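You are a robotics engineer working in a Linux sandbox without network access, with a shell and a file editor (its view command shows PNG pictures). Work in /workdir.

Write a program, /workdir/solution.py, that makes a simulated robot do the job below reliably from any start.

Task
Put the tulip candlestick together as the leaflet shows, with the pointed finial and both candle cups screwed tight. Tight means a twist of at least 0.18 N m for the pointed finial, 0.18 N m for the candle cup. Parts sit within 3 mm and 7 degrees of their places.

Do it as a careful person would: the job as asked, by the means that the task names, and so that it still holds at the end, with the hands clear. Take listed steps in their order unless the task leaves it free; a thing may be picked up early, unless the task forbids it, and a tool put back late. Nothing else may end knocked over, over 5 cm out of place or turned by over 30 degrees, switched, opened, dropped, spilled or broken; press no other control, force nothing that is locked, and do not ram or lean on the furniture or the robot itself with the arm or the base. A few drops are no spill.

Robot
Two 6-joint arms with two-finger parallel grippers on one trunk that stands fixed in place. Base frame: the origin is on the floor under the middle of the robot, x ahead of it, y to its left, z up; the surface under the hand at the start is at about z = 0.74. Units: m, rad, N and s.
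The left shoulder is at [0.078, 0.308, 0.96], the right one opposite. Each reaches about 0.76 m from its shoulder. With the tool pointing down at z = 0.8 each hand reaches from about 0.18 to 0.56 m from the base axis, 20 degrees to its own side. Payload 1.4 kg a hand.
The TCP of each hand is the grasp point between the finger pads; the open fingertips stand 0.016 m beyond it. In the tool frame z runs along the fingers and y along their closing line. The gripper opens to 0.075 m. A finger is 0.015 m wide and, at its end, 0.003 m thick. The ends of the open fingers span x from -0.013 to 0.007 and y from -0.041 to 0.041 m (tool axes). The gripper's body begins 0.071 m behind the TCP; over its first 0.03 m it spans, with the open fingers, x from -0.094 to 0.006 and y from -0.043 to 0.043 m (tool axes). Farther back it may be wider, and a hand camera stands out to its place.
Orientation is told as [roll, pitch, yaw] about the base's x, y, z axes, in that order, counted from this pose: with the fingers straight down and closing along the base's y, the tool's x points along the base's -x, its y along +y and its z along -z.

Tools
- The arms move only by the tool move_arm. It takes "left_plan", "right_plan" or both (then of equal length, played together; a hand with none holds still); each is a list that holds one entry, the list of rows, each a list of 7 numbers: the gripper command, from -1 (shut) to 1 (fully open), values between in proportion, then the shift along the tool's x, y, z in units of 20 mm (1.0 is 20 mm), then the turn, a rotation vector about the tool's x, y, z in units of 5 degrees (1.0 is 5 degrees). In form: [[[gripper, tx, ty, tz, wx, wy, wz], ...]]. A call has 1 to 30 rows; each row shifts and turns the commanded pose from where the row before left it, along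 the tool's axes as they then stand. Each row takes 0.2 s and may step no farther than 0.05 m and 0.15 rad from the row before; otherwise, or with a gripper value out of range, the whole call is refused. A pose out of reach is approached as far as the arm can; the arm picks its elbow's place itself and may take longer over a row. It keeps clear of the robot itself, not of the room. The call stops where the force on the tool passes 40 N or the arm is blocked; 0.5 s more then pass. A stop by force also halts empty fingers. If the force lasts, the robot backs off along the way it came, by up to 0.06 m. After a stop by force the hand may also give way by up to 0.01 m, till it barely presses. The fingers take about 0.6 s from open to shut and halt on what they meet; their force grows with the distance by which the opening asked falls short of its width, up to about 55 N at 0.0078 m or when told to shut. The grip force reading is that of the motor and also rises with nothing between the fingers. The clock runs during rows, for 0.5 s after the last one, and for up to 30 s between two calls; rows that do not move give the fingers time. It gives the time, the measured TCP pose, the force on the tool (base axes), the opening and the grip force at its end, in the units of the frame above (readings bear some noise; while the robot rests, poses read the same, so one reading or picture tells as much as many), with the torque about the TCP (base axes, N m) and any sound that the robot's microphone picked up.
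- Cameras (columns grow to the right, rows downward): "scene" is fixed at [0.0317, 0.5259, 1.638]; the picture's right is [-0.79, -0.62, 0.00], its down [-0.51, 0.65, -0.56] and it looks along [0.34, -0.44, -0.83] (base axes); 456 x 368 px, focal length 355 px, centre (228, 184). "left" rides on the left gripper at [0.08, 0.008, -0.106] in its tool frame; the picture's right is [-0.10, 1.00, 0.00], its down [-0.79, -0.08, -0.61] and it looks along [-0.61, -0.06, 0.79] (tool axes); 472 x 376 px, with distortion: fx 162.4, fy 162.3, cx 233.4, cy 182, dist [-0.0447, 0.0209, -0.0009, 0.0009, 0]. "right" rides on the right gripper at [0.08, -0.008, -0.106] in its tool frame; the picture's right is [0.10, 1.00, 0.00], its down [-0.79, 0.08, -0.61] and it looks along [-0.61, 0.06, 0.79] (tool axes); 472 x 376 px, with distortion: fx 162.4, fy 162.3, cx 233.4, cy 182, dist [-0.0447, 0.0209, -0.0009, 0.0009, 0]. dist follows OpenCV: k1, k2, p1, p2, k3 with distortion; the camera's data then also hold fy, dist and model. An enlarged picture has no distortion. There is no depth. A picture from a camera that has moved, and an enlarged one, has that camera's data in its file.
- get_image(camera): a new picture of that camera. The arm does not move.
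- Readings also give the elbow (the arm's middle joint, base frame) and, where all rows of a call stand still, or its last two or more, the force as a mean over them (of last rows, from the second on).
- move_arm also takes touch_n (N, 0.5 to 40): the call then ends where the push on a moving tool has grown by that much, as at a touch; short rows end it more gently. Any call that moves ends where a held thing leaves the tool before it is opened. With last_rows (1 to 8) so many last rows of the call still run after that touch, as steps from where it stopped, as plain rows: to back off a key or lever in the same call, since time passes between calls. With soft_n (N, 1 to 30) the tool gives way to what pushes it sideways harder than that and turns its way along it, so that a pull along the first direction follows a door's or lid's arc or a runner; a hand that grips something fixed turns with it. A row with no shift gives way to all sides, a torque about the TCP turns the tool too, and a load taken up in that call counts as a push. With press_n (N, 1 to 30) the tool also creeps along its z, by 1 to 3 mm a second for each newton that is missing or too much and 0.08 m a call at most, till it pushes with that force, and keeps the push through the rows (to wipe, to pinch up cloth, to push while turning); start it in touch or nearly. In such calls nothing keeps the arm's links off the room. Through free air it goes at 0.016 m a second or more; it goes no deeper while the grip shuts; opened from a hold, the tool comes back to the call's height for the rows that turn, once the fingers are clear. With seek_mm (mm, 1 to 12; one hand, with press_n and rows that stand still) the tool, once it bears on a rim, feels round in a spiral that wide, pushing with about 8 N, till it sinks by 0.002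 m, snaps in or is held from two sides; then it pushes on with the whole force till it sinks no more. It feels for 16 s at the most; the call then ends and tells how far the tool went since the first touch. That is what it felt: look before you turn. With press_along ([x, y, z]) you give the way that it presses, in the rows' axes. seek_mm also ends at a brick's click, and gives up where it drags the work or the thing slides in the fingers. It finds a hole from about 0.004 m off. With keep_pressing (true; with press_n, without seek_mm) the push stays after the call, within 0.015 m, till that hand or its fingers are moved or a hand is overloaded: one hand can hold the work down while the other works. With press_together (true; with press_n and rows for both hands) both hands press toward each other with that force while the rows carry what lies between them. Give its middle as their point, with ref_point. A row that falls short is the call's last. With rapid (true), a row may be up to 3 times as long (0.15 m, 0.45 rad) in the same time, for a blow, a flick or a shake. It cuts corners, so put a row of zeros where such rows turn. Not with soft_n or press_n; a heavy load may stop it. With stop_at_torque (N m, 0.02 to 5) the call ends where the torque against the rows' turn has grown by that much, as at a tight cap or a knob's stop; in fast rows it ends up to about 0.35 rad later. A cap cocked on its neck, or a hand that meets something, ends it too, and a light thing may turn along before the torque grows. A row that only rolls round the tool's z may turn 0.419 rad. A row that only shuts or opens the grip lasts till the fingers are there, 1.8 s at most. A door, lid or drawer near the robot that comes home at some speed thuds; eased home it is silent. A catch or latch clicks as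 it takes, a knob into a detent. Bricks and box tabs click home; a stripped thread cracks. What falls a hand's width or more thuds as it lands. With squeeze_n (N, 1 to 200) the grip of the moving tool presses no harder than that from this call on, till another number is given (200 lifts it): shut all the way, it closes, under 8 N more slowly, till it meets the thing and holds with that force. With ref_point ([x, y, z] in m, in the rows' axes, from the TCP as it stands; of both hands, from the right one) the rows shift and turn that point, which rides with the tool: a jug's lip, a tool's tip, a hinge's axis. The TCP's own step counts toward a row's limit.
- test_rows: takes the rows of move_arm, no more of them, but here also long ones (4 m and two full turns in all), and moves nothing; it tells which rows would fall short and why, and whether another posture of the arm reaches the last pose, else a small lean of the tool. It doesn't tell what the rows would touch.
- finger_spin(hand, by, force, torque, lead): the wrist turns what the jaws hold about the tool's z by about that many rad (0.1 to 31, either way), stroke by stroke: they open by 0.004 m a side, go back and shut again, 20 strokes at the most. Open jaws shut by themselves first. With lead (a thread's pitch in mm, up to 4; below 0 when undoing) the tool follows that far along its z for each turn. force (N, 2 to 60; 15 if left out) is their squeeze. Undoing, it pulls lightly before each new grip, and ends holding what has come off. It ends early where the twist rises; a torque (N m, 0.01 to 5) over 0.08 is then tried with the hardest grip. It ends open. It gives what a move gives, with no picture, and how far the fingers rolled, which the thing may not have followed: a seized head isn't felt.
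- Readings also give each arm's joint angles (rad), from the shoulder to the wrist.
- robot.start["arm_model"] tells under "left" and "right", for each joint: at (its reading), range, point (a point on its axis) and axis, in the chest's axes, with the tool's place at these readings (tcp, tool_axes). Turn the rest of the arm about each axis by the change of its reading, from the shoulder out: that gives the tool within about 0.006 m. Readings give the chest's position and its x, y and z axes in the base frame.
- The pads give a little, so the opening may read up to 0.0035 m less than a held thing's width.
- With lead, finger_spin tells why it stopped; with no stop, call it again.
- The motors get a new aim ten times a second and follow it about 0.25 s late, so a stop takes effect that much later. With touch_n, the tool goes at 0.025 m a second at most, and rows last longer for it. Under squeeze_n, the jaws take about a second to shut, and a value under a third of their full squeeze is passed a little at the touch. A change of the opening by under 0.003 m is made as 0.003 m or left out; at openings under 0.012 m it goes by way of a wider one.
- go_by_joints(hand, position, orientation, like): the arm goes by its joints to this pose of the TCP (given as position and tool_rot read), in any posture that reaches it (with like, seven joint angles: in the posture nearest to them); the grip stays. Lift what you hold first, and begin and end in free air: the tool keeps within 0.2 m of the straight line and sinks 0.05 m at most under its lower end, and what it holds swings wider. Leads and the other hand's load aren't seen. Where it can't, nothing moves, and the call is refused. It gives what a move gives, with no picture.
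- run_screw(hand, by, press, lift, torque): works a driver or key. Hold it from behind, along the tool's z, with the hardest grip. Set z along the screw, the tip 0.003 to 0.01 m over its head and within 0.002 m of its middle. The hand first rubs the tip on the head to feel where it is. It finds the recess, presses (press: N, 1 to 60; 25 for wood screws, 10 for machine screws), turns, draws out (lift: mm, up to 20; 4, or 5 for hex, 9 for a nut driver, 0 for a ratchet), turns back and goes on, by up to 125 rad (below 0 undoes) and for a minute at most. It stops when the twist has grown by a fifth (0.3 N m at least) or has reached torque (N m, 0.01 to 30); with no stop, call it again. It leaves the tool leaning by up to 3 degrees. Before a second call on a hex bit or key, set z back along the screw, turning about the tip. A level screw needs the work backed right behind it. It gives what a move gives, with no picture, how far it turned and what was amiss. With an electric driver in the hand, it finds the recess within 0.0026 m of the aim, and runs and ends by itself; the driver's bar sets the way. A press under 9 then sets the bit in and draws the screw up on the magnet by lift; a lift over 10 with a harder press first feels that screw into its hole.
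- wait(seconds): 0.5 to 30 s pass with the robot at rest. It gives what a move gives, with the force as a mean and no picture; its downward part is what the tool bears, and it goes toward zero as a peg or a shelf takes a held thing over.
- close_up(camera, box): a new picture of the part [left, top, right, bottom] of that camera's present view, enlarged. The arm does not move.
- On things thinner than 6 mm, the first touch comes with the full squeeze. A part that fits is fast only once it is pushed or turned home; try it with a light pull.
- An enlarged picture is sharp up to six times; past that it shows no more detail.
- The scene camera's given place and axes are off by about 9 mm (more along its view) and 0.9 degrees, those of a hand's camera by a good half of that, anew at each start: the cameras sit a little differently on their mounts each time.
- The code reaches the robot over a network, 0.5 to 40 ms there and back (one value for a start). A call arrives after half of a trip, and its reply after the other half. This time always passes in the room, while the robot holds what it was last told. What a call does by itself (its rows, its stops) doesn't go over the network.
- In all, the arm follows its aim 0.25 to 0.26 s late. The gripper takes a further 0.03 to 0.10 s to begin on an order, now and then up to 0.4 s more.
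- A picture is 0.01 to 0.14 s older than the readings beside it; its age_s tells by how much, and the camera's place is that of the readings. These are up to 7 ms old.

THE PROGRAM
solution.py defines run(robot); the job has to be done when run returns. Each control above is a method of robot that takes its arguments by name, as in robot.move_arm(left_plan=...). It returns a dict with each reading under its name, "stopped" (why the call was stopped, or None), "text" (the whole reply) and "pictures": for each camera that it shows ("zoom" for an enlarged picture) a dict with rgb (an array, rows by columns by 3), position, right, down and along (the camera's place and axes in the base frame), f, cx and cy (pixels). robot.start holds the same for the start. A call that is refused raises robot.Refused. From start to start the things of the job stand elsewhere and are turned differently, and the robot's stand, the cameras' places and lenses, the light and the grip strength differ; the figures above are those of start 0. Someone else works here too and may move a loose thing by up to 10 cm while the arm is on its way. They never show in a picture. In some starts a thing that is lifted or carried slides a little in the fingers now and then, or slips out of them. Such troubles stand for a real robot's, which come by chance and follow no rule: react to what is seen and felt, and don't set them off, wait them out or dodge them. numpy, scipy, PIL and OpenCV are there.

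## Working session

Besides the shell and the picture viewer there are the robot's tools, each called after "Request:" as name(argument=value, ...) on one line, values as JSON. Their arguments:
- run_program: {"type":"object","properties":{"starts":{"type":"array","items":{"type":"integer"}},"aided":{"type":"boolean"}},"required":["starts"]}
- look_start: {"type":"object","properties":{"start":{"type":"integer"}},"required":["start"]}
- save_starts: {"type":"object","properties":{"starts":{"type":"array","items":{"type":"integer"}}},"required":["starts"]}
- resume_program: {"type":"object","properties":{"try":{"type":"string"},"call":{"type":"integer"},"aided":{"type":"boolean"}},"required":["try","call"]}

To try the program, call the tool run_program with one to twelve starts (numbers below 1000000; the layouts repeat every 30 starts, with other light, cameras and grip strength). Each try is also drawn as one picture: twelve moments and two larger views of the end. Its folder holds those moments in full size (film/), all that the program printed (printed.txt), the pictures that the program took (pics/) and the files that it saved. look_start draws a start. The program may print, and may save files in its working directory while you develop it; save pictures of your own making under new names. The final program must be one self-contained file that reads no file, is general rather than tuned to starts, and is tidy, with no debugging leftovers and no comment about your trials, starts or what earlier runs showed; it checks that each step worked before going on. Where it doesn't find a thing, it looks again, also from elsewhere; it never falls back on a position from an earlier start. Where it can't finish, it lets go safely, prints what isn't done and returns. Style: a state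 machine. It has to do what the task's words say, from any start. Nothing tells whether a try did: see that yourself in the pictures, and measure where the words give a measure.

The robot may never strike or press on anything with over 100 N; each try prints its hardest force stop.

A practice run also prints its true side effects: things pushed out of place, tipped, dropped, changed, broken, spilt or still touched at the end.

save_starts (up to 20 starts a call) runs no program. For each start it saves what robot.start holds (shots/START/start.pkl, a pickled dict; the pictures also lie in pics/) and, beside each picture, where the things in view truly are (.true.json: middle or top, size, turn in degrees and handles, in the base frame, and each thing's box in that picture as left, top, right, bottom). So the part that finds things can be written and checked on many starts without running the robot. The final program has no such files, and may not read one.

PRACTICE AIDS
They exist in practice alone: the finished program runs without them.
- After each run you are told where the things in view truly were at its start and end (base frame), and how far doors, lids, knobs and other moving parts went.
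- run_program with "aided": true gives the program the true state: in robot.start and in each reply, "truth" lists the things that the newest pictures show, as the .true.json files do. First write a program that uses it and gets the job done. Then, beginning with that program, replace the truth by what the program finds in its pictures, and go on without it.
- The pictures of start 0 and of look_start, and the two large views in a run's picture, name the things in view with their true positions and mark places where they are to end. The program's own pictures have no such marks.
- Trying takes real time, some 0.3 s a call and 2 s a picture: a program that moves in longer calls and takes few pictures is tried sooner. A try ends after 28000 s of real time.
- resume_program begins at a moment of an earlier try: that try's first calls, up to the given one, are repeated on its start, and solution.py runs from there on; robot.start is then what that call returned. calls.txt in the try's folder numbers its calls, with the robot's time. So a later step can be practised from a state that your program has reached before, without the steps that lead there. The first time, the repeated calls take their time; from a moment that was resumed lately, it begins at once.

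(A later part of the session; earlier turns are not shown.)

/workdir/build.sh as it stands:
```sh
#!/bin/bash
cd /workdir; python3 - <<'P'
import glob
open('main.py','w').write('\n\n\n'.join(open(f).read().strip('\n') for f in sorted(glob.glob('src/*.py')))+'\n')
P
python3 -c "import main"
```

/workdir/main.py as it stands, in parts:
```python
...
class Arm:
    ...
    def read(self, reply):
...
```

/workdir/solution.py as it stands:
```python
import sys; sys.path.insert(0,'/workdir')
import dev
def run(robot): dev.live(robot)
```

```bash
cd /workdir && cat src/f_shop.py
```

```text
# ---------------------------------------------------------------- what is where, and how to handle it

SWINGS = np.array([0, 20, -20, 40, -40, 65, -65, 90, -90, 115, -115]) * DEG


class Workshop:
    """Knows the foot, what is built on it, the loose parts and the steps that are left."""

    def __init__(self, robot):
        self.robot = robot
        self.arms = [Arm(robot, side) for side in ('left', 'right')]
        self.worker = self.arms[0]
        self.foot = self.origin = None
        self.bare = self.rims = np.zeros((0, 3))
        self.loose, self.built, self.steps = [], [], list(STEPS)
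        self.setbacks, self.bad_grasps = 0, []   # in the present step; a new attempt differs from the ones before

    @property
    def step(self):
        return self.steps[0]

    @property
    def watcher(self):
        return self.other(self.worker)

    @property
    def crossed(self):
        """Whether the cross-arm is on. Till then only the small key tells the candlestick's direction."""
        return any(step.kind is ARM for step in self.built)

    def other(self, arm):
        return self.arms[arm is self.arms[0]]

    def by_distance(self, T):
        return sorted(self.arms, key=lambda arm: arm.distance(T[:3, 3]))

    def missing(self, kind):
        return sum(step.kind is kind for step in self.steps) - sum(thing.kind is kind for thing in self.loose)

    def stick(self, *without):
        """The shape of what is built, in the foot's frame."""
        return sum((step.solids() for step in self.built if step not in without), STEM + KEY)

    def solids(self, *without):
        things = [thing.solids() for thing in self.loose if thing not in without]
        return sum(things, Shape() if self.foot is None or FOOT in without else self.stick(*without).placed(self.foot))

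    def scenery(self, arm, *without):
        other, solids = self.other(arm), self.solids(*without)
        return Scenery(apply(other.T, other.bulk()), self.rims, *[solids.skin()] if solids else [])

    # -------- places to look from

    def park(self, arm):
        T = pose(arm.shoulder * [1, 1, 0] + [0.25, 0, 1.0], hand_axes(0, 20 * DEG))
        if apart(arm.T, T)[0] > 0.03:
            arm.travel(T, self.scenery(arm))

    def overlook(self, arm, yaw, reach, pitch):
        """Takes the hand high over the table. Tells whether there is room for it there."""
        T = pose(arm.shoulder * [1, 1, 0] + reach * towards(yaw) + UP, hand_axes(yaw, pitch * DEG))
        scenery = self.scenery(arm)
        if not arm.reaches(T) or scenery.room(apply(T, arm.bulk())) < 35 * MM:
            return False
        arm.travel(T, scenery)
        return True

    def peer(self, arm, point, swing, slope):
        """Takes the arm to where it sees `point` from about these angles (degrees). Tells whether there is room."""
        scenery, bulk = self.scenery(arm), arm.bulk()
        for distance, share, more in itertools.product((0.3, 0.34, 0.38), (1, 0.6), (0, -8, 8)):
            T = arm.aimed(point, arm.bearing(point) + share * swing * DEG, (slope + more) * DEG, distance)
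            if T[2, 3] > 0.89 and arm.reaches(T) and scenery.room(apply(T, bulk)) > 45 * MM:
                arm.travel(T, scenery)
                return True
        return False

    def watch(self, arm, point, busy=(), nearest=0.25):
        """Takes the arm to where it sees `point` from the side, well away from the other hand's `busy` points."""
        scenery, work, bulk = self.scenery(arm), Scenery(*busy).tree, arm.bulk()
        swings = *np.roll((0, 15, -15, 30, -30), -self.setbacks), 45, -45
        enough, most, best = (60 + 10 * min(self.setbacks, 3)) * MM, 30 * MM, None
        for distance, slope, swing in itertools.product(nearest + 0.03 * np.arange(6), (22, 30, 38, 48), swings):
            T = arm.aimed(point, arm.bearing(point) + swing * DEG, slope * DEG, distance)
            space = work.query(apply(T, bulk), distance_upper_bound=enough)[0].min()
            if space > most and scenery.room(apply(T, bulk)) > 30 * MM and arm.reaches(T):
                most, best = space, T
            if most > enough:
                break
        if best is None:
            raise Setback(f'the {arm.side} hand has no place to watch from')
        arm.travel(best, scenery)

    # -------- seeing the foot and the loose parts

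    def sight_foot(self, arm, guess=None):
        """The foot as an arm that may be badly calibrated sees it: a view and the foot's pose, or None."""
        view, column = arm.look(), sum((step.solids() for step in self.built if step.kind.round and not step.x), STEM)
        spots = SPOTS[np.abs(SPOTS[:, 1]) < 0.25] if guess is None else spots_near(guess, 0.16)
        for T in likely_poses(view, FOOT, spots, 3):
            ray = T[:3, 3] - view.T[:3, 3]
            close = arm.enlarge(view, FOOT.box(T, 15 * MM))
            starts = [pose(share * ray) @ T for share in np.arange(-0.15, 0.16, 0.05)]
            body = best_fit(column, starts, (15, 15, 4), close, 30 * MM)
            if fit([body], [close], passes=FINE).support > 0.25:
                close = arm.enlarge(close, apply(body.T, [[0, 0, 0.06], [0, 0, 0.135]]))
                if fit([body], [close], passes=FINE).support > (0.33 if self.built else 0.4):
                    return close, body.T
        return None

    def forget_moved(self, arm, view, things):
        """Forgets those of the things that the view shows to have left their places. Tells whether there were any."""
        count = len(self.loose)
        for thing in list(things):
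            kind, screens = thing.kind, self.solids(thing)
            match, shown = view.colour_match(thing.solids(), kind.colour)
            if shown > 0.9 and match < 0.2 and screens.hides(apply(thing.T, kind.core), view.T[:3, 3]).mean() < 0.3:
                if examine(arm.enlarge(view, kind.box(thing.T, 15 * MM)), kind, thing.T, 15 * MM, screens).score < 0.27:
                    self.loose.remove(thing)
        return len(self.loose) < count

    def survey(self, arm, kinds, fallen=False, propped=False):
        """Looks at the table for missing parts of the given kinds, which may have fallen over or lean on something."""
        view = arm.look()
        self.bare = thinned(np.vstack([bare_spots(view), self.bare]), 5 * MM)
        self.rims = thinned(np.vstack([rim_spots(view), self.rims]), 5 * MM)
        self.forget_moved(arm, view, [thing for thing in self.loose if arm.distance(thing.middle) < 0.55])
        known, found, closes = self.solids(), [], []
        for kind in filter(self.missing, kinds):
            tilts = ANY_TILT if propped else (0, *kind.rests * fallen)
            for T in likely_poses(view, kind, spots_near(arm.shoulder, 0.66), self.missing(kind) + 2, known, tilts):
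                middle = apply(T, kind.middle)
                close = next((taken for at, size, taken in closes
                              if np.linalg.norm(at - middle) + kind.size < size + 8 * MM), None)
                if close is None:
                    close = arm.enlarge(view, kind.box(T, 20 * MM))
                    closes.append((middle, kind.size, close))
                found.append((examine(close, kind, T, (18 if fallen else 12) * MM, known, tilts * fallen), kind))
        for body, kind in sorted(found, key=lambda pair: -pair[0].score):
            shared = (Scenery(self.solids().skin()).tree.query(body.solids().skin())[0] < 5 * MM).mean()
            if body.score > 0.42 and self.missing(kind) and shared < 0.12:
                self.loose.append(Thing(kind, body.T))

    def refine(self, arm, thing, reach, doubt=False):
        """Measures a resting thing again from close by; in `doubt`, tries every other tilt too. Returns the view."""
        kind, screens = thing.kind, self.solids(thing, thing.kind)
        view = arm.look(kind.box(thing.T, reach))
        body = examine(view, kind, thing.T, reach, screens)
        if doubt:
            rival = examine(view, kind, thing.T, reach, screens, ANY_TILT)
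            if rival.score > max(0.48, body.score + 0.12):
                thing.T = rival.T
                raise Setback(f'the {kind.name} lies otherwise than it seemed')
        if body.score < 0.36:
            self.loose = [other for other in self.loose if other is not thing]
            raise Setback(f'the {kind.name} is not where it was')
        thing.T = body.T
        return view

    # -------- taking and putting down

    def approaches(self, arm, thing, aside):
        """The hand's yaws and pitches (in degrees) for taking the thing as it rests, the handiest first."""
        kind, ahead, tilt = thing.kind, arm.bearing(thing.middle), tilt_of(thing.T) / DEG
        if not kind.round:
            along = ahead + wrap(heading(thing.T[:3, 0]) - ahead, np.pi)
            return itertools.product((along, along + np.pi), kind.pitches if tilt < 45 else (0, 12, 24, -12))
        if tilt < 15 or tilt > 165:
            return itertools.product(ahead + aside + SWINGS[:9], kind.pitches if tilt < 15 else (44, 36, -34))
        down = heading(-thing.T[:3, 2])
        pitches = sorted((46, 41, 35, 28, 15, 0, -15, -30), key=lambda pitch: abs(tilt - pitch))
        return [way for pitch in pitches for way in ((down + np.pi, -pitch), (down, pitch))]

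    def grasp_for(self, arm, thing, cost, aside=0.0):
        """The best pose from which the arm can take the thing, and its risk plus the `cost` of what follows."""
        kind = thing.kind
        point, width = kind.grip(thing.T)
        point = apply(thing.T, point) + (0, 1.5, -1.5)[self.setbacks % 3] * MM * UP
        scenery, bulk = self.scenery(arm, thing, kind), (arm.hand(kind.opening(thing.T)) + CAMERA).skin()
        corners = thing.solids().corners()
        floor, best = corners[:, 2].min() + 2 * MM, (np.inf, None)
        for yaw, pitch in self.approaches(arm, thing, aside):
            T = backed(pose(point, hand_axes(yaw, pitch * DEG)), kind.grip_depth * MM)
            rise = max(0, floor - apply(T, bulk)[:, 2].min())
            T = lifted(T, rise)
            way = [T, backed(T, kind.standoff / 2), backed(T, kind.standoff)]
            risk = 0.7 * max(0, 7 - min(scenery.gap(apply(via, bulk)) for via in way) / MM)
            risk += 3 * in_fingers(apply(inv(T), corners), width + 5 * MM)
            risk += sum(2 for bad in self.bad_grasps if np.less(apart(bad, T), (20 * MM, 14 * DEG)).all())
            way += [lifted(T, 0.04), pose(0.012 * towards(arm.bearing(point))) @ T]
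            if rise < 5 * MM and risk < best[0] and arm.reaches(*way):
                best = min(best, (risk + cost(arm, T), T), key=lambda option: option[0])
            if best[0] == 0:
                break
        return best

    def take(self, arm, thing, cost, aside=0.0):
        """Closes the hand on a resting thing. Returns the hand's pose."""
        kind = thing.kind

        def planned():
            T = self.grasp_for(arm, thing, cost, aside)[1]
            if T is None:
                raise Setback(f'the {kind.name} is out of reach')
            return T

        point, width = kind.grip(thing.T)
        arm.opening = kind.opening(thing.T)
        first = planned()
        arm.travel(backed(first, kind.standoff), self.scenery(arm))
        view = self.refine(arm, thing, 22 * MM, doubt=self.setbacks > 0 and kind is not FOOT)
        neighbours = [other for other in self.loose if other is not thing and apart(other.T, thing.T)[0] < 0.16]
        if self.forget_moved(arm, view, neighbours):
            raise Setback(f'a part next to the {kind.name} has been moved')
        grasp = planned()
        if apart(grasp, first)[1] > 15 * DEG:
            arm.travel(backed(grasp, kind.standoff), self.scenery(arm))
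        self.bad_grasps.append(grasp)
        arm.glide(backed(grasp, 25 * MM))
        for back in (9 * MM, 0):
            arm.creep(backed(grasp, back), grasp[:3, 2])
            before = apply(thing.T, point)
            self.refine(arm, thing, 8 * MM)
            grasp = pose(apply(thing.T, point) - before) @ grasp
        arm.settle(grasp, 2 * MM)
        if arm.pressing and apart(arm.T, grasp)[0] > 4 * MM:
            raise Setback(f'something keeps the hand from the {kind.name}')
        arm.close_on(kind)
        if abs(arm.gap - width) > 5 * MM:
            raise Setback(f'the fingers did not close on the {kind.name}')
        self.bad_grasps.pop()
        self.origin, held = thing.T, inv(arm.T) @ thing.T
        arm.load = Thing(kind, pose(-apply(held, point) * [0, 1, 0]) @ held)
        return grasp

    def lift_clear(self, arm):
        """Lifts the load straight up, off the table or off the candlestick."""
        aside, up, _ = self.offset(arm.T @ arm.load.T)
        height = max(40, (self.step.kind.clear + 20 - up) * (aside < 30)) * MM
        arm.glide_first([lifted(arm.true(arm.goal), share * height) for share in (1, 0.7, 0.4)], 10 * MM)

    def free_spots(self, arm, scenery):
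        """Bare spots within the arm's reach, the roomiest and handiest first."""
        spots = thinned(self.bare[np.hypot(*(self.bare - arm.shoulder).T[:2]) < 0.48], 0.015)
        rooms = scenery.tree.query(spots + 15 * MM * UP)[0]
        merits = [min(room, 0.1) - abs(arm.distance(spot) - 0.33) / 3 - 0.03 * abs(arm.bearing(spot))
                  for spot, room in zip(spots, rooms)]
        return thinned(spots[[i for i in np.argsort(merits)[::-1] if rooms[i] > 40 * MM]], 0.04)[:30]

    def rest_for(self, arm, held):
        """The hand's pose for putting a held part down as nearly upright as may be, and the part's tilt; or None."""
        kind, scenery = held.kind, self.scenery(arm)
        bulk, bare = (arm.hand(kind.width * MM + 12 * MM) + CAMERA).skin(), cKDTree(self.bare[:, :2])
        spots, lean, hull = self.free_spots(arm, scenery), 180 - tilt_of(held.T) / DEG, kind.shape.skin()[::3]

        def clear(T, back):
            return scenery.gap(apply(T, bulk)) > 10 * MM and arm.reaches(T, lifted(T, 0.035), backed(T, back))

        for tilt in (0, kind.rights / 2, kind.rights, *kind.rests, lean):
            for spot, swing in itertools.product(spots, SWINGS):
                axes = hand_axes(arm.bearing(spot) + swing)
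                axes = turn(unit(np.cross(axes @ held.T[:3, 2], UP)) * (lean - tilt) * DEG) @ axes
                rest = kind.resting(axes @ held.T[:3, :3], spot)
                T, points = rest @ inv(held.T), apply(rest, hull)
                if apply(T, bulk)[:, 2].min() < spot[2] - 1 * MM:
                    break
                if bare.query(points[:, :2])[0].max() < 40 * MM and scenery.gap(points) > 20 * MM and clear(T, 0.04):
                    again = pose(apply(rest, kind.middle), hand_axes(heading(-rest[:3, 2]), 41 * DEG))
                    if tilt <= kind.rights or tilt == lean or clear(again, kind.standoff + 0.01):
                        return T, tilt
        return None

    # -------- a part and its seat

    def hand_over(self, height, spin, held):
        """The hand's pose that brings a part, held in the pose `held`, to `height` mm over its seat."""
        return self.foot @ self.step.over(height) @ upright([0, 0, 0], spin) @ inv(held)

    def spin_for(self, arm, held, headroom=25):
        """How to turn a part, held in the pose `held`, so that the arm can seat it in plain view; or None."""
        kind, seat = self.step.kind, self.foot @ self.step.seat
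        if -held[2, 2] < np.cos(48 * DEG):
            return None
        ahead = wrap(arm.bearing(seat[:3, 3]) + np.pi / 2 - heading((seat @ inv(held))[:3, 1]))
        spins = ahead + SWINGS if kind.round else [np.round(ahead / np.pi) * np.pi]
        scenery, bulk = Scenery(self.solids().skin()), (arm.hand(kind.width * MM + 15 * MM) + CAMERA).skin()
        best, most, watched_from = None, 0, -towards(self.other(arm).bearing(seat[:3, 3]))
        for spin in spins:
            way = [self.hand_over(up, spin, held) for up in (-3, kind.clear + headroom)]
            room = min(15 * MM, *[scenery.room(apply(T, bulk[bulk[:, 2] < -20 * MM])) for T in way])
            if room > most + 3 * MM and -way[0][:3, 2] @ watched_from < 0.35 and arm.reaches(*way):
                best, most = spin, room
        return best

    def find_in_hand(self, arm, view):
        """The load as the hand's own camera sees it, allowing for it to have slid or swivelled between the fingers."""
        hand, T = arm.T, arm.T @ arm.load.T
        fits = []
        for drop in (0, 14 * MM, 28 * MM):
            starts = [moved(T, np.append(-drop * UP, angle * DEG * hand[:3, 1]), hand[:3, 3])
                      for angle in range(-32, 33, 8)]
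            fits.append(best_fit(arm.load.kind.shape, starts, (3, 3, 3, 2), view, 16 * MM, arm.hand().placed(hand)))
            if fits[-1].support > 0.45:
                break
        return max(fits, key=lambda body: body.support)

    def measure(self, T, spread, held=False):
        """Fits the step's part, expected at T, and the candlestick to what both hands see."""
        arm, kind, seat = self.worker, self.step.kind, self.step.seat
        spread = *spread, FIXED if kind.round else 3
        part = Body(kind.shape, T, *spread)
        stick = Body(self.stick(), self.foot, 3, 1.5, 0.3, 1.5 if self.crossed else FIXED)
        points = np.vstack([kind.box(T, 8 * MM), apply(self.foot @ seat, [0, 0, max(kind.entry - 35, -14) * MM])])
        views = [arm.look(points), self.watcher.look(points).loosen(2.5, 2.5, 0.4, 0.4)]
        hand = arm.hand().placed(arm.T)
        if not held:
            fit([stick], views, hand + part.solids())
            part.T = stick.T @ inv(self.foot) @ T
        fit([part, stick], views, hand, COARSE if held else FINE)
        if held:
            slid = self.find_in_hand(arm, views[0]).loosen(*spread)
            if np.abs(kind.box(slid.T) - kind.box(part.T)).max() > 3 * MM:
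                if fit([slid], views, hand + stick.solids()).support > part.support + 0.03:
                    part = fit([slid, stick], views, hand, FINE)
        if stick.support < 0.3:
            raise Setback('the candlestick is not where it was')
        level = upright([0, 0, 0], heading(stick.T[:3, 0]))
        self.foot = pose((stick.T @ seat)[:3, 3] - (level @ seat)[:3, 3]) @ level
        return part

    def located(self, T, spread, held=False):
        """The pose of the step's part, which has to be near T."""
        part = self.measure(T, spread, held)
        if part.support < 0.3:
            raise Setback(f'the {self.step.kind.name} is not where it was')
        return part.T

    def offset(self, T):
        """How a pose of the step's part lies to its seat: sideways and up in mm, and its lean."""
        local = inv(self.foot @ self.step.seat) @ T
        return np.hypot(*local[:2, 3]) / MM, local[2, 3] / MM, tilt_of(local)

    def seated(self, T):
        aside, up, lean = self.offset(T)
        square = self.step.kind.round or abs(wrap(heading(T[:3, 0]) - heading(self.foot[:3, 0]), np.pi)) < 10 * DEG
        return aside < 2.5 and up < self.step.kind.thread + 2 and lean < 6 * DEG and square

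    def measure_load(self):
        arm = self.worker
        T = self.located(arm.T @ arm.load.T, (2.5, 2.5, 2), held=True)
        arm.load.T = inv(arm.T) @ T
        return self.offset(T)

    def height_over_seat(self, guess):
        return self.offset(self.located(self.foot @ self.step.over(guess), (0.7, 1.5, 1)))[1]

    def find_over_seat(self):
        """The pose of the step's part if it sits in its seat or is caught over it, else None."""
        step, kind = self.step, self.step.kind
        view = self.worker.look(np.vstack([kind.box(self.foot @ step.over(up), 12 * MM) for up in (0, kind.clear)]))
        starts = [self.foot @ step.over(height) @ upright([0, 0, 0], yaw * DEG)
                  for height in np.linspace(0, kind.clear, 4) for yaw in range(0, 1 if kind.round else 180, 6)]
        part = best_fit(kind.shape, starts, (3, 4, 5, 4), view, 8 * MM, self.solids())
        part = self.measure(part.T, (3, 3, 4))
        aside, up, _ = self.offset(part.T)
        return part.T if part.support > 0.35 and up > -2.5 and aside < 20 else None


class Spanner:
    """The working hand as it screws the step's part on from above. The part stands `up` mm over its seat."""

    def __init__(self, shop, up):
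        self.shop, self.arm, self.kind, self.up = shop, shop.worker, shop.step.kind, up
        self.ahead = self.arm.bearing((shop.foot @ shop.step.seat)[:3, 3])
        self.opening, self.height = (self.kind.width + 20) * MM, self.kind.grip_z + self.kind.grip_depth

    def hand(self, angle, rise=0):
        over = self.shop.foot @ self.shop.step.over(self.up + self.height + rise)
        return pose(over[:3, 3], hand_axes(self.ahead + angle))

    def half_stroke(self):
        """How far the hand can roll either way."""
        for half in np.array([102, 90, 75, 60, 45]) * DEG:
            if self.arm.reaches(*[self.hand(share * half, rise) for share in (-1.05, 0, 1.05) for rise in (-12, 35)]):
                return half
        raise Setback(f'the {self.kind.name} is out of reach for screwing')

    def swept(self, half):
        bulk = self.arm.bulk(self.opening)
        return [apply(self.hand(angle, rise), bulk) for angle in np.linspace(-half, half, 9) for rise in (0, 30)]

    def roll(self, end, stride, rise=0, **options):
        start = wrap(heading(self.arm.true(self.arm.goal)[:3, 1]) - np.pi / 2 - self.ahead)
        angles = np.linspace(start, end, int(abs(end - start) / stride) + 2)[1:]
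        return self.arm.sweep([self.hand(angle, rise) for angle in angles], **options)

    def grip(self, angle, squeeze):
        """Closes on the part, higher or lower if the fingers meet it at another width."""
        self.roll(angle, 0.33)
        for _ in range(3):
            self.arm.settle(self.hand(angle), 2 * MM)
            self.arm.fingers_to(0, squeeze)
            excess = self.arm.gap / MM - self.kind.width
            if abs(excess) < 3:
                return
            self.arm.fingers_to(self.opening)
            self.height += 2.1 * np.sign(excess)
        raise Setback(f'the fingers did not close on the {self.kind.name}')

    def stroke(self, start, end, stride, rise, torque):
        """Grips, rolls and lets go. Tells whether the part turned all the way with less than that torque."""
        self.grip(start, 28)
        free = self.roll(end, stride, rise, stop_at_torque=torque)
        self.arm.fingers_to(self.opening)
        return free

    def tighten(self):
        """Turns on in small steps with the hardest grip. Tells whether the part came to bear the twist asked."""
        self.grip(0, 200)
        twists = [0]
        while min(twists[-2:]) < TIGHT and len(twists) < 19:
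            self.roll(-1.5 * DEG * len(twists), 1)
            twists.append(self.arm.moment[2])
        self.arm.fingers_to(self.opening)  # at once: any turn back would slacken the part
        return min(twists[-2:]) >= TIGHT
```

```bash
cd /workdir && cat src/e_find.py src/b_parts.py; cat drops.py
```

```text
# ---------------------------------------------------------------- finding things

GRID = np.array([[(x, y, 0) for y in np.arange(-0.62, 0.62, 0.005)] for x in np.arange(0.14, 0.7, 0.005)])
SPOTS = GRID.reshape(-1, 3)
ANY_TILT = tuple(range(0, 181, 15))
BENCH = np.array([0.355, 0, 0])   # where both hands reach all of the candlestick from above


def spots_near(point, reach):
    return SPOTS[np.hypot(*(SPOTS - point).T[:2]) < reach]


def stances(kind, tilts):
    """Poses in which a part rests on the origin, at the given tilts in degrees."""
    poses = []
    for tilt in tilts:
        symmetric = tilt % 180 == 0
        yaws = [0] if kind.round and symmetric else range(0, 180 if symmetric else 360, 15 if kind.round else 10)
        poses += [kind.resting(turn(yaw * DEG * UP) @ turn([tilt * DEG, 0, 0]), np.zeros(3)) for yaw in yaws]
    return poses


def likely_poses(view, kind, spots, most, known=Shape(), tilts=(0,)):
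    """Poses on the table at which the kind's colour fills its shape, the best first."""
    picture, options = view.pictures[0], stances(kind, tilts)
    size = int(5 * min(kind.radius, kind.height) * picture.f / 0.35)
    unknown = cv2.dilate(view.cover(picture, known + view.gripper.placed(view.T)), np.ones((5, 5))) == 0
    on_table = cv2.blur(0.8 * picture.mask('green') + picture.mask('tray'), (size, size))
    contrast = picture.mask(kind.colour) * unknown * on_table
    spots = spots + TRAY * UP
    uv = view.pixels(picture, spots + kind.middle / 2)
    spots = spots[picture.inside(uv) & (picture.sample(cv2.dilate(contrast, np.ones((15, 15))), uv[None])[0] > 0.05)]
    if not len(spots):
        return []
    scores, found = [], []
    for stance in options:
        core = apply(stance, kind.core)
        if kind.colour == 'white':  # wax looks white only where the light falls on it from above
            core = core[core[:, 2] > core[:, 2].max() - 8 * MM]
        scores.append(picture.sample(contrast, view.pixels(picture, spots[:, None] + core)).mean(1))
    best, which = np.max(scores, axis=0), np.argmax(scores, axis=0)
    while len(found) < most and best.max() > 0.08:
        i = best.argmax()
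        found.append(pose(spots[i]) @ options[which[i]])
        best[np.linalg.norm(spots - spots[i], axis=1) < np.clip(kind.radius, 25 * MM, 45 * MM)] = 0
    return found


def ground(view, kind, point):
    """The spot under `point`, on the cloth or on a tray."""
    picture = view.pictures[0]
    ring = [*point[:2], TRAY] + (kind.radius + 8 * MM) * np.array([towards(a) for a in np.arange(24) * 15 * DEG])
    greener = picture.sample(picture.mask('green') - picture.mask('tray'), view.pixels(picture, ring)[None])
    return np.array([*point[:2], TABLE if kind is FOOT or greener.mean() > 0 else TRAY])


def examine(view, kind, T, reach, screens, tilts=()):
    """Fits a part that rests near the pose T, or there at any of the tilts. Its `score` tells how well it fits."""
    middle, fallen = apply(T, kind.middle), tilt_of(T) > 4 * DEG
    spot = ground(view, kind, middle)
    if tilts:
        starts, spread = [pose(spot) @ stance for stance in stances(kind, tilts)], (6, 2.5, 5, 8)
    elif fallen or T[2, 3] > TRAY + 15 * MM:
        starts, spread = [T], (4, 2, 3, 4)
    else:
        yaws = [0] if kind.round else [-6, -2, 2, 6]
        starts = [upright(spot, heading(T[:3, 0]) + yaw * DEG) for yaw in yaws]
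        spread = 6, 1.5, 0.7, FIXED if kind.round else 5
    body = best_fit(kind.shape, starts, spread, view, reach, screens, level=True)
    if not tilts:
        unmoved = fit([Body(kind.shape, T, *spread)], [view], screens, FINE)
        body = unmoved if unmoved.support > body.support + 0.05 else body
    match, shown = view.colour_match(body.solids(), kind.colour)
    body.score = (body.support + 0.25 * min(match, 0.6) - 0.1) * (shown > 0.3)
    return body


def bare_spots(view):
    """Spots on the cloth or on a tray with nothing near them."""
    picture, found = view.pictures[0], []
    free = view.cover(picture, view.gripper.placed(view.T)) == 0
    for colour, height in (('green', TABLE), ('tray', TRAY)):
        mask = cv2.blur(picture.mask(colour) * free, (5, 5))
        bare = picture.sample(mask, view.pixels(picture, GRID + height * UP)) > 0.5
        room = cv2.distanceTransform(np.pad(bare, 1).astype(np.uint8), cv2.DIST_L2, 5)[1:-1, 1:-1]
        found.append(GRID[room > 9] + height * UP)
    return np.vstack(found)


def rim_spots(view):
    """Points on top of the trays' rims."""
    picture = view.pictures[0]
    free = view.cover(picture, view.gripper.placed(view.T)) == 0
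    uv = view.pixels(picture, GRID + (TRAY + RIM / 2) * UP)
    plans = [picture.sample(picture.mask(colour) * free, uv) for colour in ('green', 'tray')]
    cloth, tray = [cv2.morphologyEx(plan, cv2.MORPH_OPEN, np.ones((5, 5))) > 0.5 for plan in plans]
    near = np.linalg.norm((GRID - view.T[:3, 3])[..., :2], axis=2) < 0.35
    return GRID[near & tray & (cv2.dilate(cloth.astype(np.uint8), np.ones((5, 5))) > 0)] + (TRAY + RIM) * UP


def work_spot(view, foot):
    """The place for the foot: on bare cloth, as near as may be to where both hands work well."""
    picture = view.pictures[0]
    bare = np.maximum(picture.mask('green'), cv2.dilate(view.cover(picture, STEM.placed(foot)), np.ones((9, 9))))
    spots = spots_near(BENCH, 0.09) + TABLE * UP
    disc = np.array([r * towards(a) for r in (0.03, 0.06, 0.074, 0.082) for a in np.arange(36) * 10 * DEG])
    taken = 1 - picture.sample(cv2.blur(bare, (3, 3)), view.pixels(picture, spots[:, None] + disc)).mean(1)
    return spots[(np.hypot(*((spots - BENCH) * [1, 0.5, 0]).T[:2]) + 0.5 * taken).argmin()]


class Sighting(NamedTuple):
    """The foot as one arm's camera saw it."""
    arm: Arm
    q: np.ndarray   # the arm's joint readings
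    T: np.ndarray   # the foot's pose in the camera
    place: int      # the same for all sightings between which the foot was not moved
    view: View

    def camera(self, error=None):
        return self.arm.true(self.q, error) @ self.arm.mount


def calibrate(arms, sightings):
    """The arms' errors and the foot's places with which all sightings of it agree best, and each sighting's misfit."""
    spread = np.array([3 * DEG] * 6 + [20 * MM] * 3)
    marks = np.array([[0, 0, 0], [0, 0, FOOT.height]])
    guesses = {seen.place: (seen.camera() @ seen.T)[:2, 3] for seen in sightings}

    def unpack(x):
        errors = {arm: x[9 * i:9 * i + 9] * spread for i, arm in enumerate(arms)}
        shifts = 0.02 * x[18:].reshape(-1, 2)
        return errors, {place: np.append(guesses[place] + shift, TABLE) for place, shift in zip(guesses, shifts)}

    def misfits(x):
        errors, places = unpack(x)
        rows = []
        for seen in sightings:
            points = apply(seen.T, marks)
            miss = apply(inv(seen.camera(errors[seen.arm])), places[seen.place] + marks) - points
            rows.append((miss - 0.5 * unit(points) * (miss * unit(points)).sum(1, keepdims=True)).ravel() / (0.7 * MM))
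        return np.array(rows)

    def residuals(x):
        rows = misfits(x)
        return np.concatenate([(rows / (1 + (rows ** 2).mean(1, keepdims=True) / 4) ** 0.25).ravel(), x[:18]])

    x = least_squares(residuals, np.zeros(18 + 2 * len(guesses)), method='lm').x
    return *unpack(x), np.sqrt((misfits(x) ** 2).mean(1))


def key_yaw(sightings):
    """The direction of the key on the stem, above all as the hand that is to bring the cross-arm sees it."""
    def key(seen, yaw, spread, passes):
        view = View(seen.camera(), seen.view.pictures, seen.view.gripper)
        T = view.T @ seen.T
        body = Body(KEY, T @ upright([0, 0, 0], yaw - heading(T[:3, 0])), 0.25, 0.25, FIXED, spread)
        return fit([body], [view], STEM.placed(T), passes)

    rough = max(np.arange(36) * 5 * DEG,
                key=lambda yaw: sum(key(seen, yaw, FIXED, FINE[-1:]).support for seen in sightings))
    fine = [key(seen, rough, 4, FINE[-2:] * 2).T for seen in sightings if seen.arm.side == ARM.side]
    return rough + np.median([wrap(heading(T[:3, 0]) - rough) for T in fine])
# ---------------------------------------------------------------- the candlestick (sizes in mm)

@dataclass(eq=False)
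class Kind:
    """A kind of part: its shape, how it is taken and how it goes on."""
    name: str
    shape: Shape
    colour: str             # one of a picture's masks
    side: str = 'left'      # the hand on whose side it is laid out
    width: float = 0        # between the fingers
    grip_z: float = 0       # height on the part at which the pads take it
    grip_depth: float = 8   # how far beyond the TCP that point lies
    squeeze: float = 20     # N
    pitches: tuple = (12, 20, 28, 35, 0, -12)   # of the hand that takes it, the handiest first
    clear: float = 0        # height over its seat from which it is clear of the candlestick
    entry: float = 0        # height over its seat at which the close fit begins
    thread: float = 0       # height over its seat that is left to screw down
    rests: tuple = (90,)    # the tilts in degrees, other than upright, at which it can rest
    rights: float = 0       # the tilt from which it tips upright by itself
    round: bool = True
    reversible: bool = False

    def __post_init__(self):
        corners = self.shape.corners()
        self.height = corners[:, 2].max()
        self.radius = np.hypot(*corners[:, :2].T).max()
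        self.middle = self.height / 2 * UP
        self.size = np.linalg.norm(corners - self.middle, axis=1).max()
        self.standoff = self.height - self.grip_z * MM + 45 * MM
        skin = self.shape.skin()
        self.core = self.middle + 0.8 * (skin[::max(1, len(skin) // 50)] - self.middle)

    def box(self, T, spare=0.0):
        """Points round the part at pose T, with room to spare."""
        corners = self.shape.corners()
        return apply(T, list(itertools.product(*zip(corners.min(0) - spare, corners.max(0) + spare))))

    def resting(self, axes, spot):
        """The pose with these axes in which the part rests on `spot`, its middle over it."""
        lowest = (self.shape.corners() @ axes[2]).min()
        return pose(spot - axes @ self.middle * [1, 1, 0] - lowest * UP, axes)

    def grip(self, T):
        """The point at which the pads take the part when it rests in pose T, and its width there."""
        if self is ARM and tilt_of(T) > 45 * DEG:
            return np.array([0, 6 * np.sign(T[2, 1]), 7]) * MM, 14 * MM
        if self is DISH and tilt_of(T) > 140 * DEG:
            return 8 * MM * UP, self.width * MM
        if self is CUP and tilt_of(T) > 45 * DEG:
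            return (3 * MM * UP, 23 * MM) if tilt_of(T) > 140 * DEG else (34 * MM * UP, 30 * MM)
        return self.grip_z * MM * UP, self.width * MM

    def opening(self, T):
        """How far to open for it: less if it has fallen over, as it may then lie close to other things."""
        return min(WIDE_OPEN, self.grip(T)[1] + (26 if tilt_of(T) < 45 * DEG else 15) * MM)


STEM = turned((0, 1.3), (72, 1.3), (72, 7.3), (62, 12.1), (60.5, 12), (50, 18.2), (40, 21.8), (17.8, 24.3),
              (17.8, 25.3), (17.1, 27), (7.8, 27), (7.8, 94), (0, 94), lines=(4,), spacing=1.5) + stud(106.3, 120.7)
KEY = Shape.of(Block(oblong(12.8, 9, 93.5) + oblong(12.8, 9, 102.7) + oblong(10.1, 6.5, 106.3), spacing=0.5))
HUB = Shape.of(Block(oblong(33, 28, 0) + oblong(33, 28, 14), drawn=[(UP, oblong(14.4, 10.4, 14))]))
BOSS = turned((0, 0), (10.5, 0), (12, 1.5), (12, 12.5), (10.5, 14), (0, 14)) + stud(14, 36)
SPAN = 85
THREAD_PITCH = 1.0
TIGHT = 0.37    # N m as read, which leaves the twist asked when the wrist's friction is taken off

FOOT = Kind('foot', STEM, 'brass', width=15.8, grip_z=72, grip_depth=4, squeeze=200, pitches=(30, 36, 42), rests=())
BALL = Kind('ball', turned((10.3, 0), (15.9, 0), (20.4, 4.2), (23.3, 9.2), (24.9, 15.2), (25.8, 20.3), (26.4, 21),
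                           (25.8, 21.7), (24.9, 26.8), (23.3, 32.8), (20.4, 37.8), (15.9, 42), (10.3, 42), (8.5, 39.5),
                           (8.5, 2.5)),
            'red', width=51, grip_z=21, grip_depth=9, clear=93, entry=79,
            rests=(90, 75, 60, 43), rights=20, reversible=True)
COLLAR = Kind('collar', turned((10.3, 0), (15.5, 0), (16, 1.2), (16, 3.8), (14.6, 6), (15.3, 9), (16, 12), (15.3, 15),
                               (14.6, 18), (16, 19.8), (16, 24), (10.4, 24), (8.5, 21.5), (8.5, 2.5)),
              'brass', width=31, grip_z=15, clear=51, entry=37, rights=30, reversible=True)
ARM = Kind('arm', HUB + rod(16.5, 74) + rod(-16.5, -74) + BOSS.at(SPAN) + BOSS.at(-SPAN),
           'brass', width=28, grip_z=9, grip_depth=9, squeeze=40, clear=27, entry=12.5, rights=42, round=False)
FINIAL = Kind('finial', turned((3.3, 0), (13, 0), (13, 15), (15, 20), (15, 28), (9.9, 35.8), (2, 44), (0, 44), (0, 16),
                               (2.9, 16), (2.9, 1)),
              'brass', width=29, grip_z=24, grip_depth=6, clear=12.7, entry=12.7, thread=6,
              rests=(86, 128), rights=18)
DISH = Kind('drip dish', turned((3.4, 0), (19.5, 0), (29, 7.3), (29, 16), (26, 16), (25, 7.5), (3.4, 7.5)),
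            'red', width=57, grip_z=12, grip_depth=9, clear=22, entry=22, rests=(90, 180), rights=100)
CUP = Kind('candle cup', turned((3.3, 0), (11.5, 0), (11.9, 14), (19, 14.9), (20.5, 16.3), (20.5, 18), (15.5, 18.5),
                                (15.6, 32), (13.9, 40), (10.9, 40), (9.5, 38), (9.5, 19), (0, 19), (0, 16), (2.9, 16),
                                (2.9, 1)),
           'brass', 'right', width=30.2, grip_z=31, grip_depth=9, clear=14, entry=14, thread=4,
           rests=(61, 107, 180), rights=15)
CANDLE = Kind('candle', turned((0, 0), (8.5, 0), (9, 1.3), (9, 58), (4, 64), (0, 64)),
              'white', 'right', width=17, grip_z=40, grip_depth=6, squeeze=12, clear=21, entry=21, rights=5)
SHADE = Kind('shade', turned((17, 0), (20, 0), (19.8, 20.5), (20.7, 21.4), (26.2, 33), (29.5, 41.3), (30, 49),
                             (27.8, 57.7), (25.4, 68), (24.7, 76.7), (26, 85.4), (29.3, 91.7), (27, 92), (22.3, 77),
                             (27, 50), (16.5, 22), (16.5, 1)),
             'red', 'right', width=57, grip_z=47, grip_depth=4, clear=71, entry=21, rests=(79, 91, 180), rights=10)
PARTS = ARM, SHADE, BALL, DISH, CANDLE, CUP, FINIAL, COLLAR


@dataclass(eq=False)
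class Step:
    """A step of the leaflet: a part and its seat in the foot's frame."""
    kind: Kind
    x: float
    z: float

    @property
    def seat(self):
        return self.over(0)

    def solids(self):
        return self.kind.shape.placed(self.seat)

    def over(self, height):
        """The part's pose in the foot's frame, `height` mm over its seat."""
        return pose(np.array([self.x, 0, self.z + height]) * MM)


STEPS = [Step(BALL, 0, 28), Step(COLLAR, 0, 70), Step(ARM, 0, 94), Step(FINIAL, 0, 108)] + [
    Step(kind, x, z) for kind, z in ((DISH, 108), (CUP, 116), (CANDLE, 135), (SHADE, 135)) for x in (SPAN, -SPAN)]


@dataclass(eq=False)
class Thing:
    """A part with its pose: in the base frame, or in the tool frame while it is held."""
    kind: Kind
    T: np.ndarray

    def solids(self):
        return self.kind.shape.placed(self.T)

    @property
    def middle(self):
        return apply(self.T, self.kind.middle)
# dev only: opens the fingers in the middle of a carry
DROPPED=set(); RNG=[]
_oldfollow=Arm.follow
def follow(a,path,*x,**k):
    j=S.job; caller=sys._getframe(1).f_code.co_name; up=sys._getframe(2).f_code.co_name
    if not RNG: RNG.append(np.random.default_rng(int(abs(a.robot.start['left_position'][0])*1e4)+CONF.get('seed',0)))
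    key=len(j.built)
    if a.load and caller=='travel' and up=='place' and key not in DROPPED and j.step.kind.name in CONF['drop'] and len(path)>8:
        DROPPED.add(key); n=int(len(path)*RNG[0].uniform(*CONF.get('when',(0.3,0.9)))); n=min(n,24)
        real=a.robot.r
        class Opener:
            Refused=real.Refused
            def move_arm(s,**kw):
                for row in kw[a.side+'_plan'][0][n:]: row[0]=1.0
                return real.move_arm(**kw)
        a.robot.r=Opener()
        try: _oldfollow(a,path[:n+4])
        finally: a.robot.r=real
        log('DROPPED',j.step.kind.name,'at',mm(a.true(path[n])[:3,3]))
        raise Setback('injected drop')
    return _oldfollow(a,path,*x,**k)
Arm.follow=follow
```

```bash
cd /workdir && ./build.sh && cp main.py solution.py && python3 -c "import ast;ast.parse(open('solution.py').read())" && cp main.py tmp/solution_v4.py && wc solution.py
```

```text
 1921 11745 94279 solution.py
```

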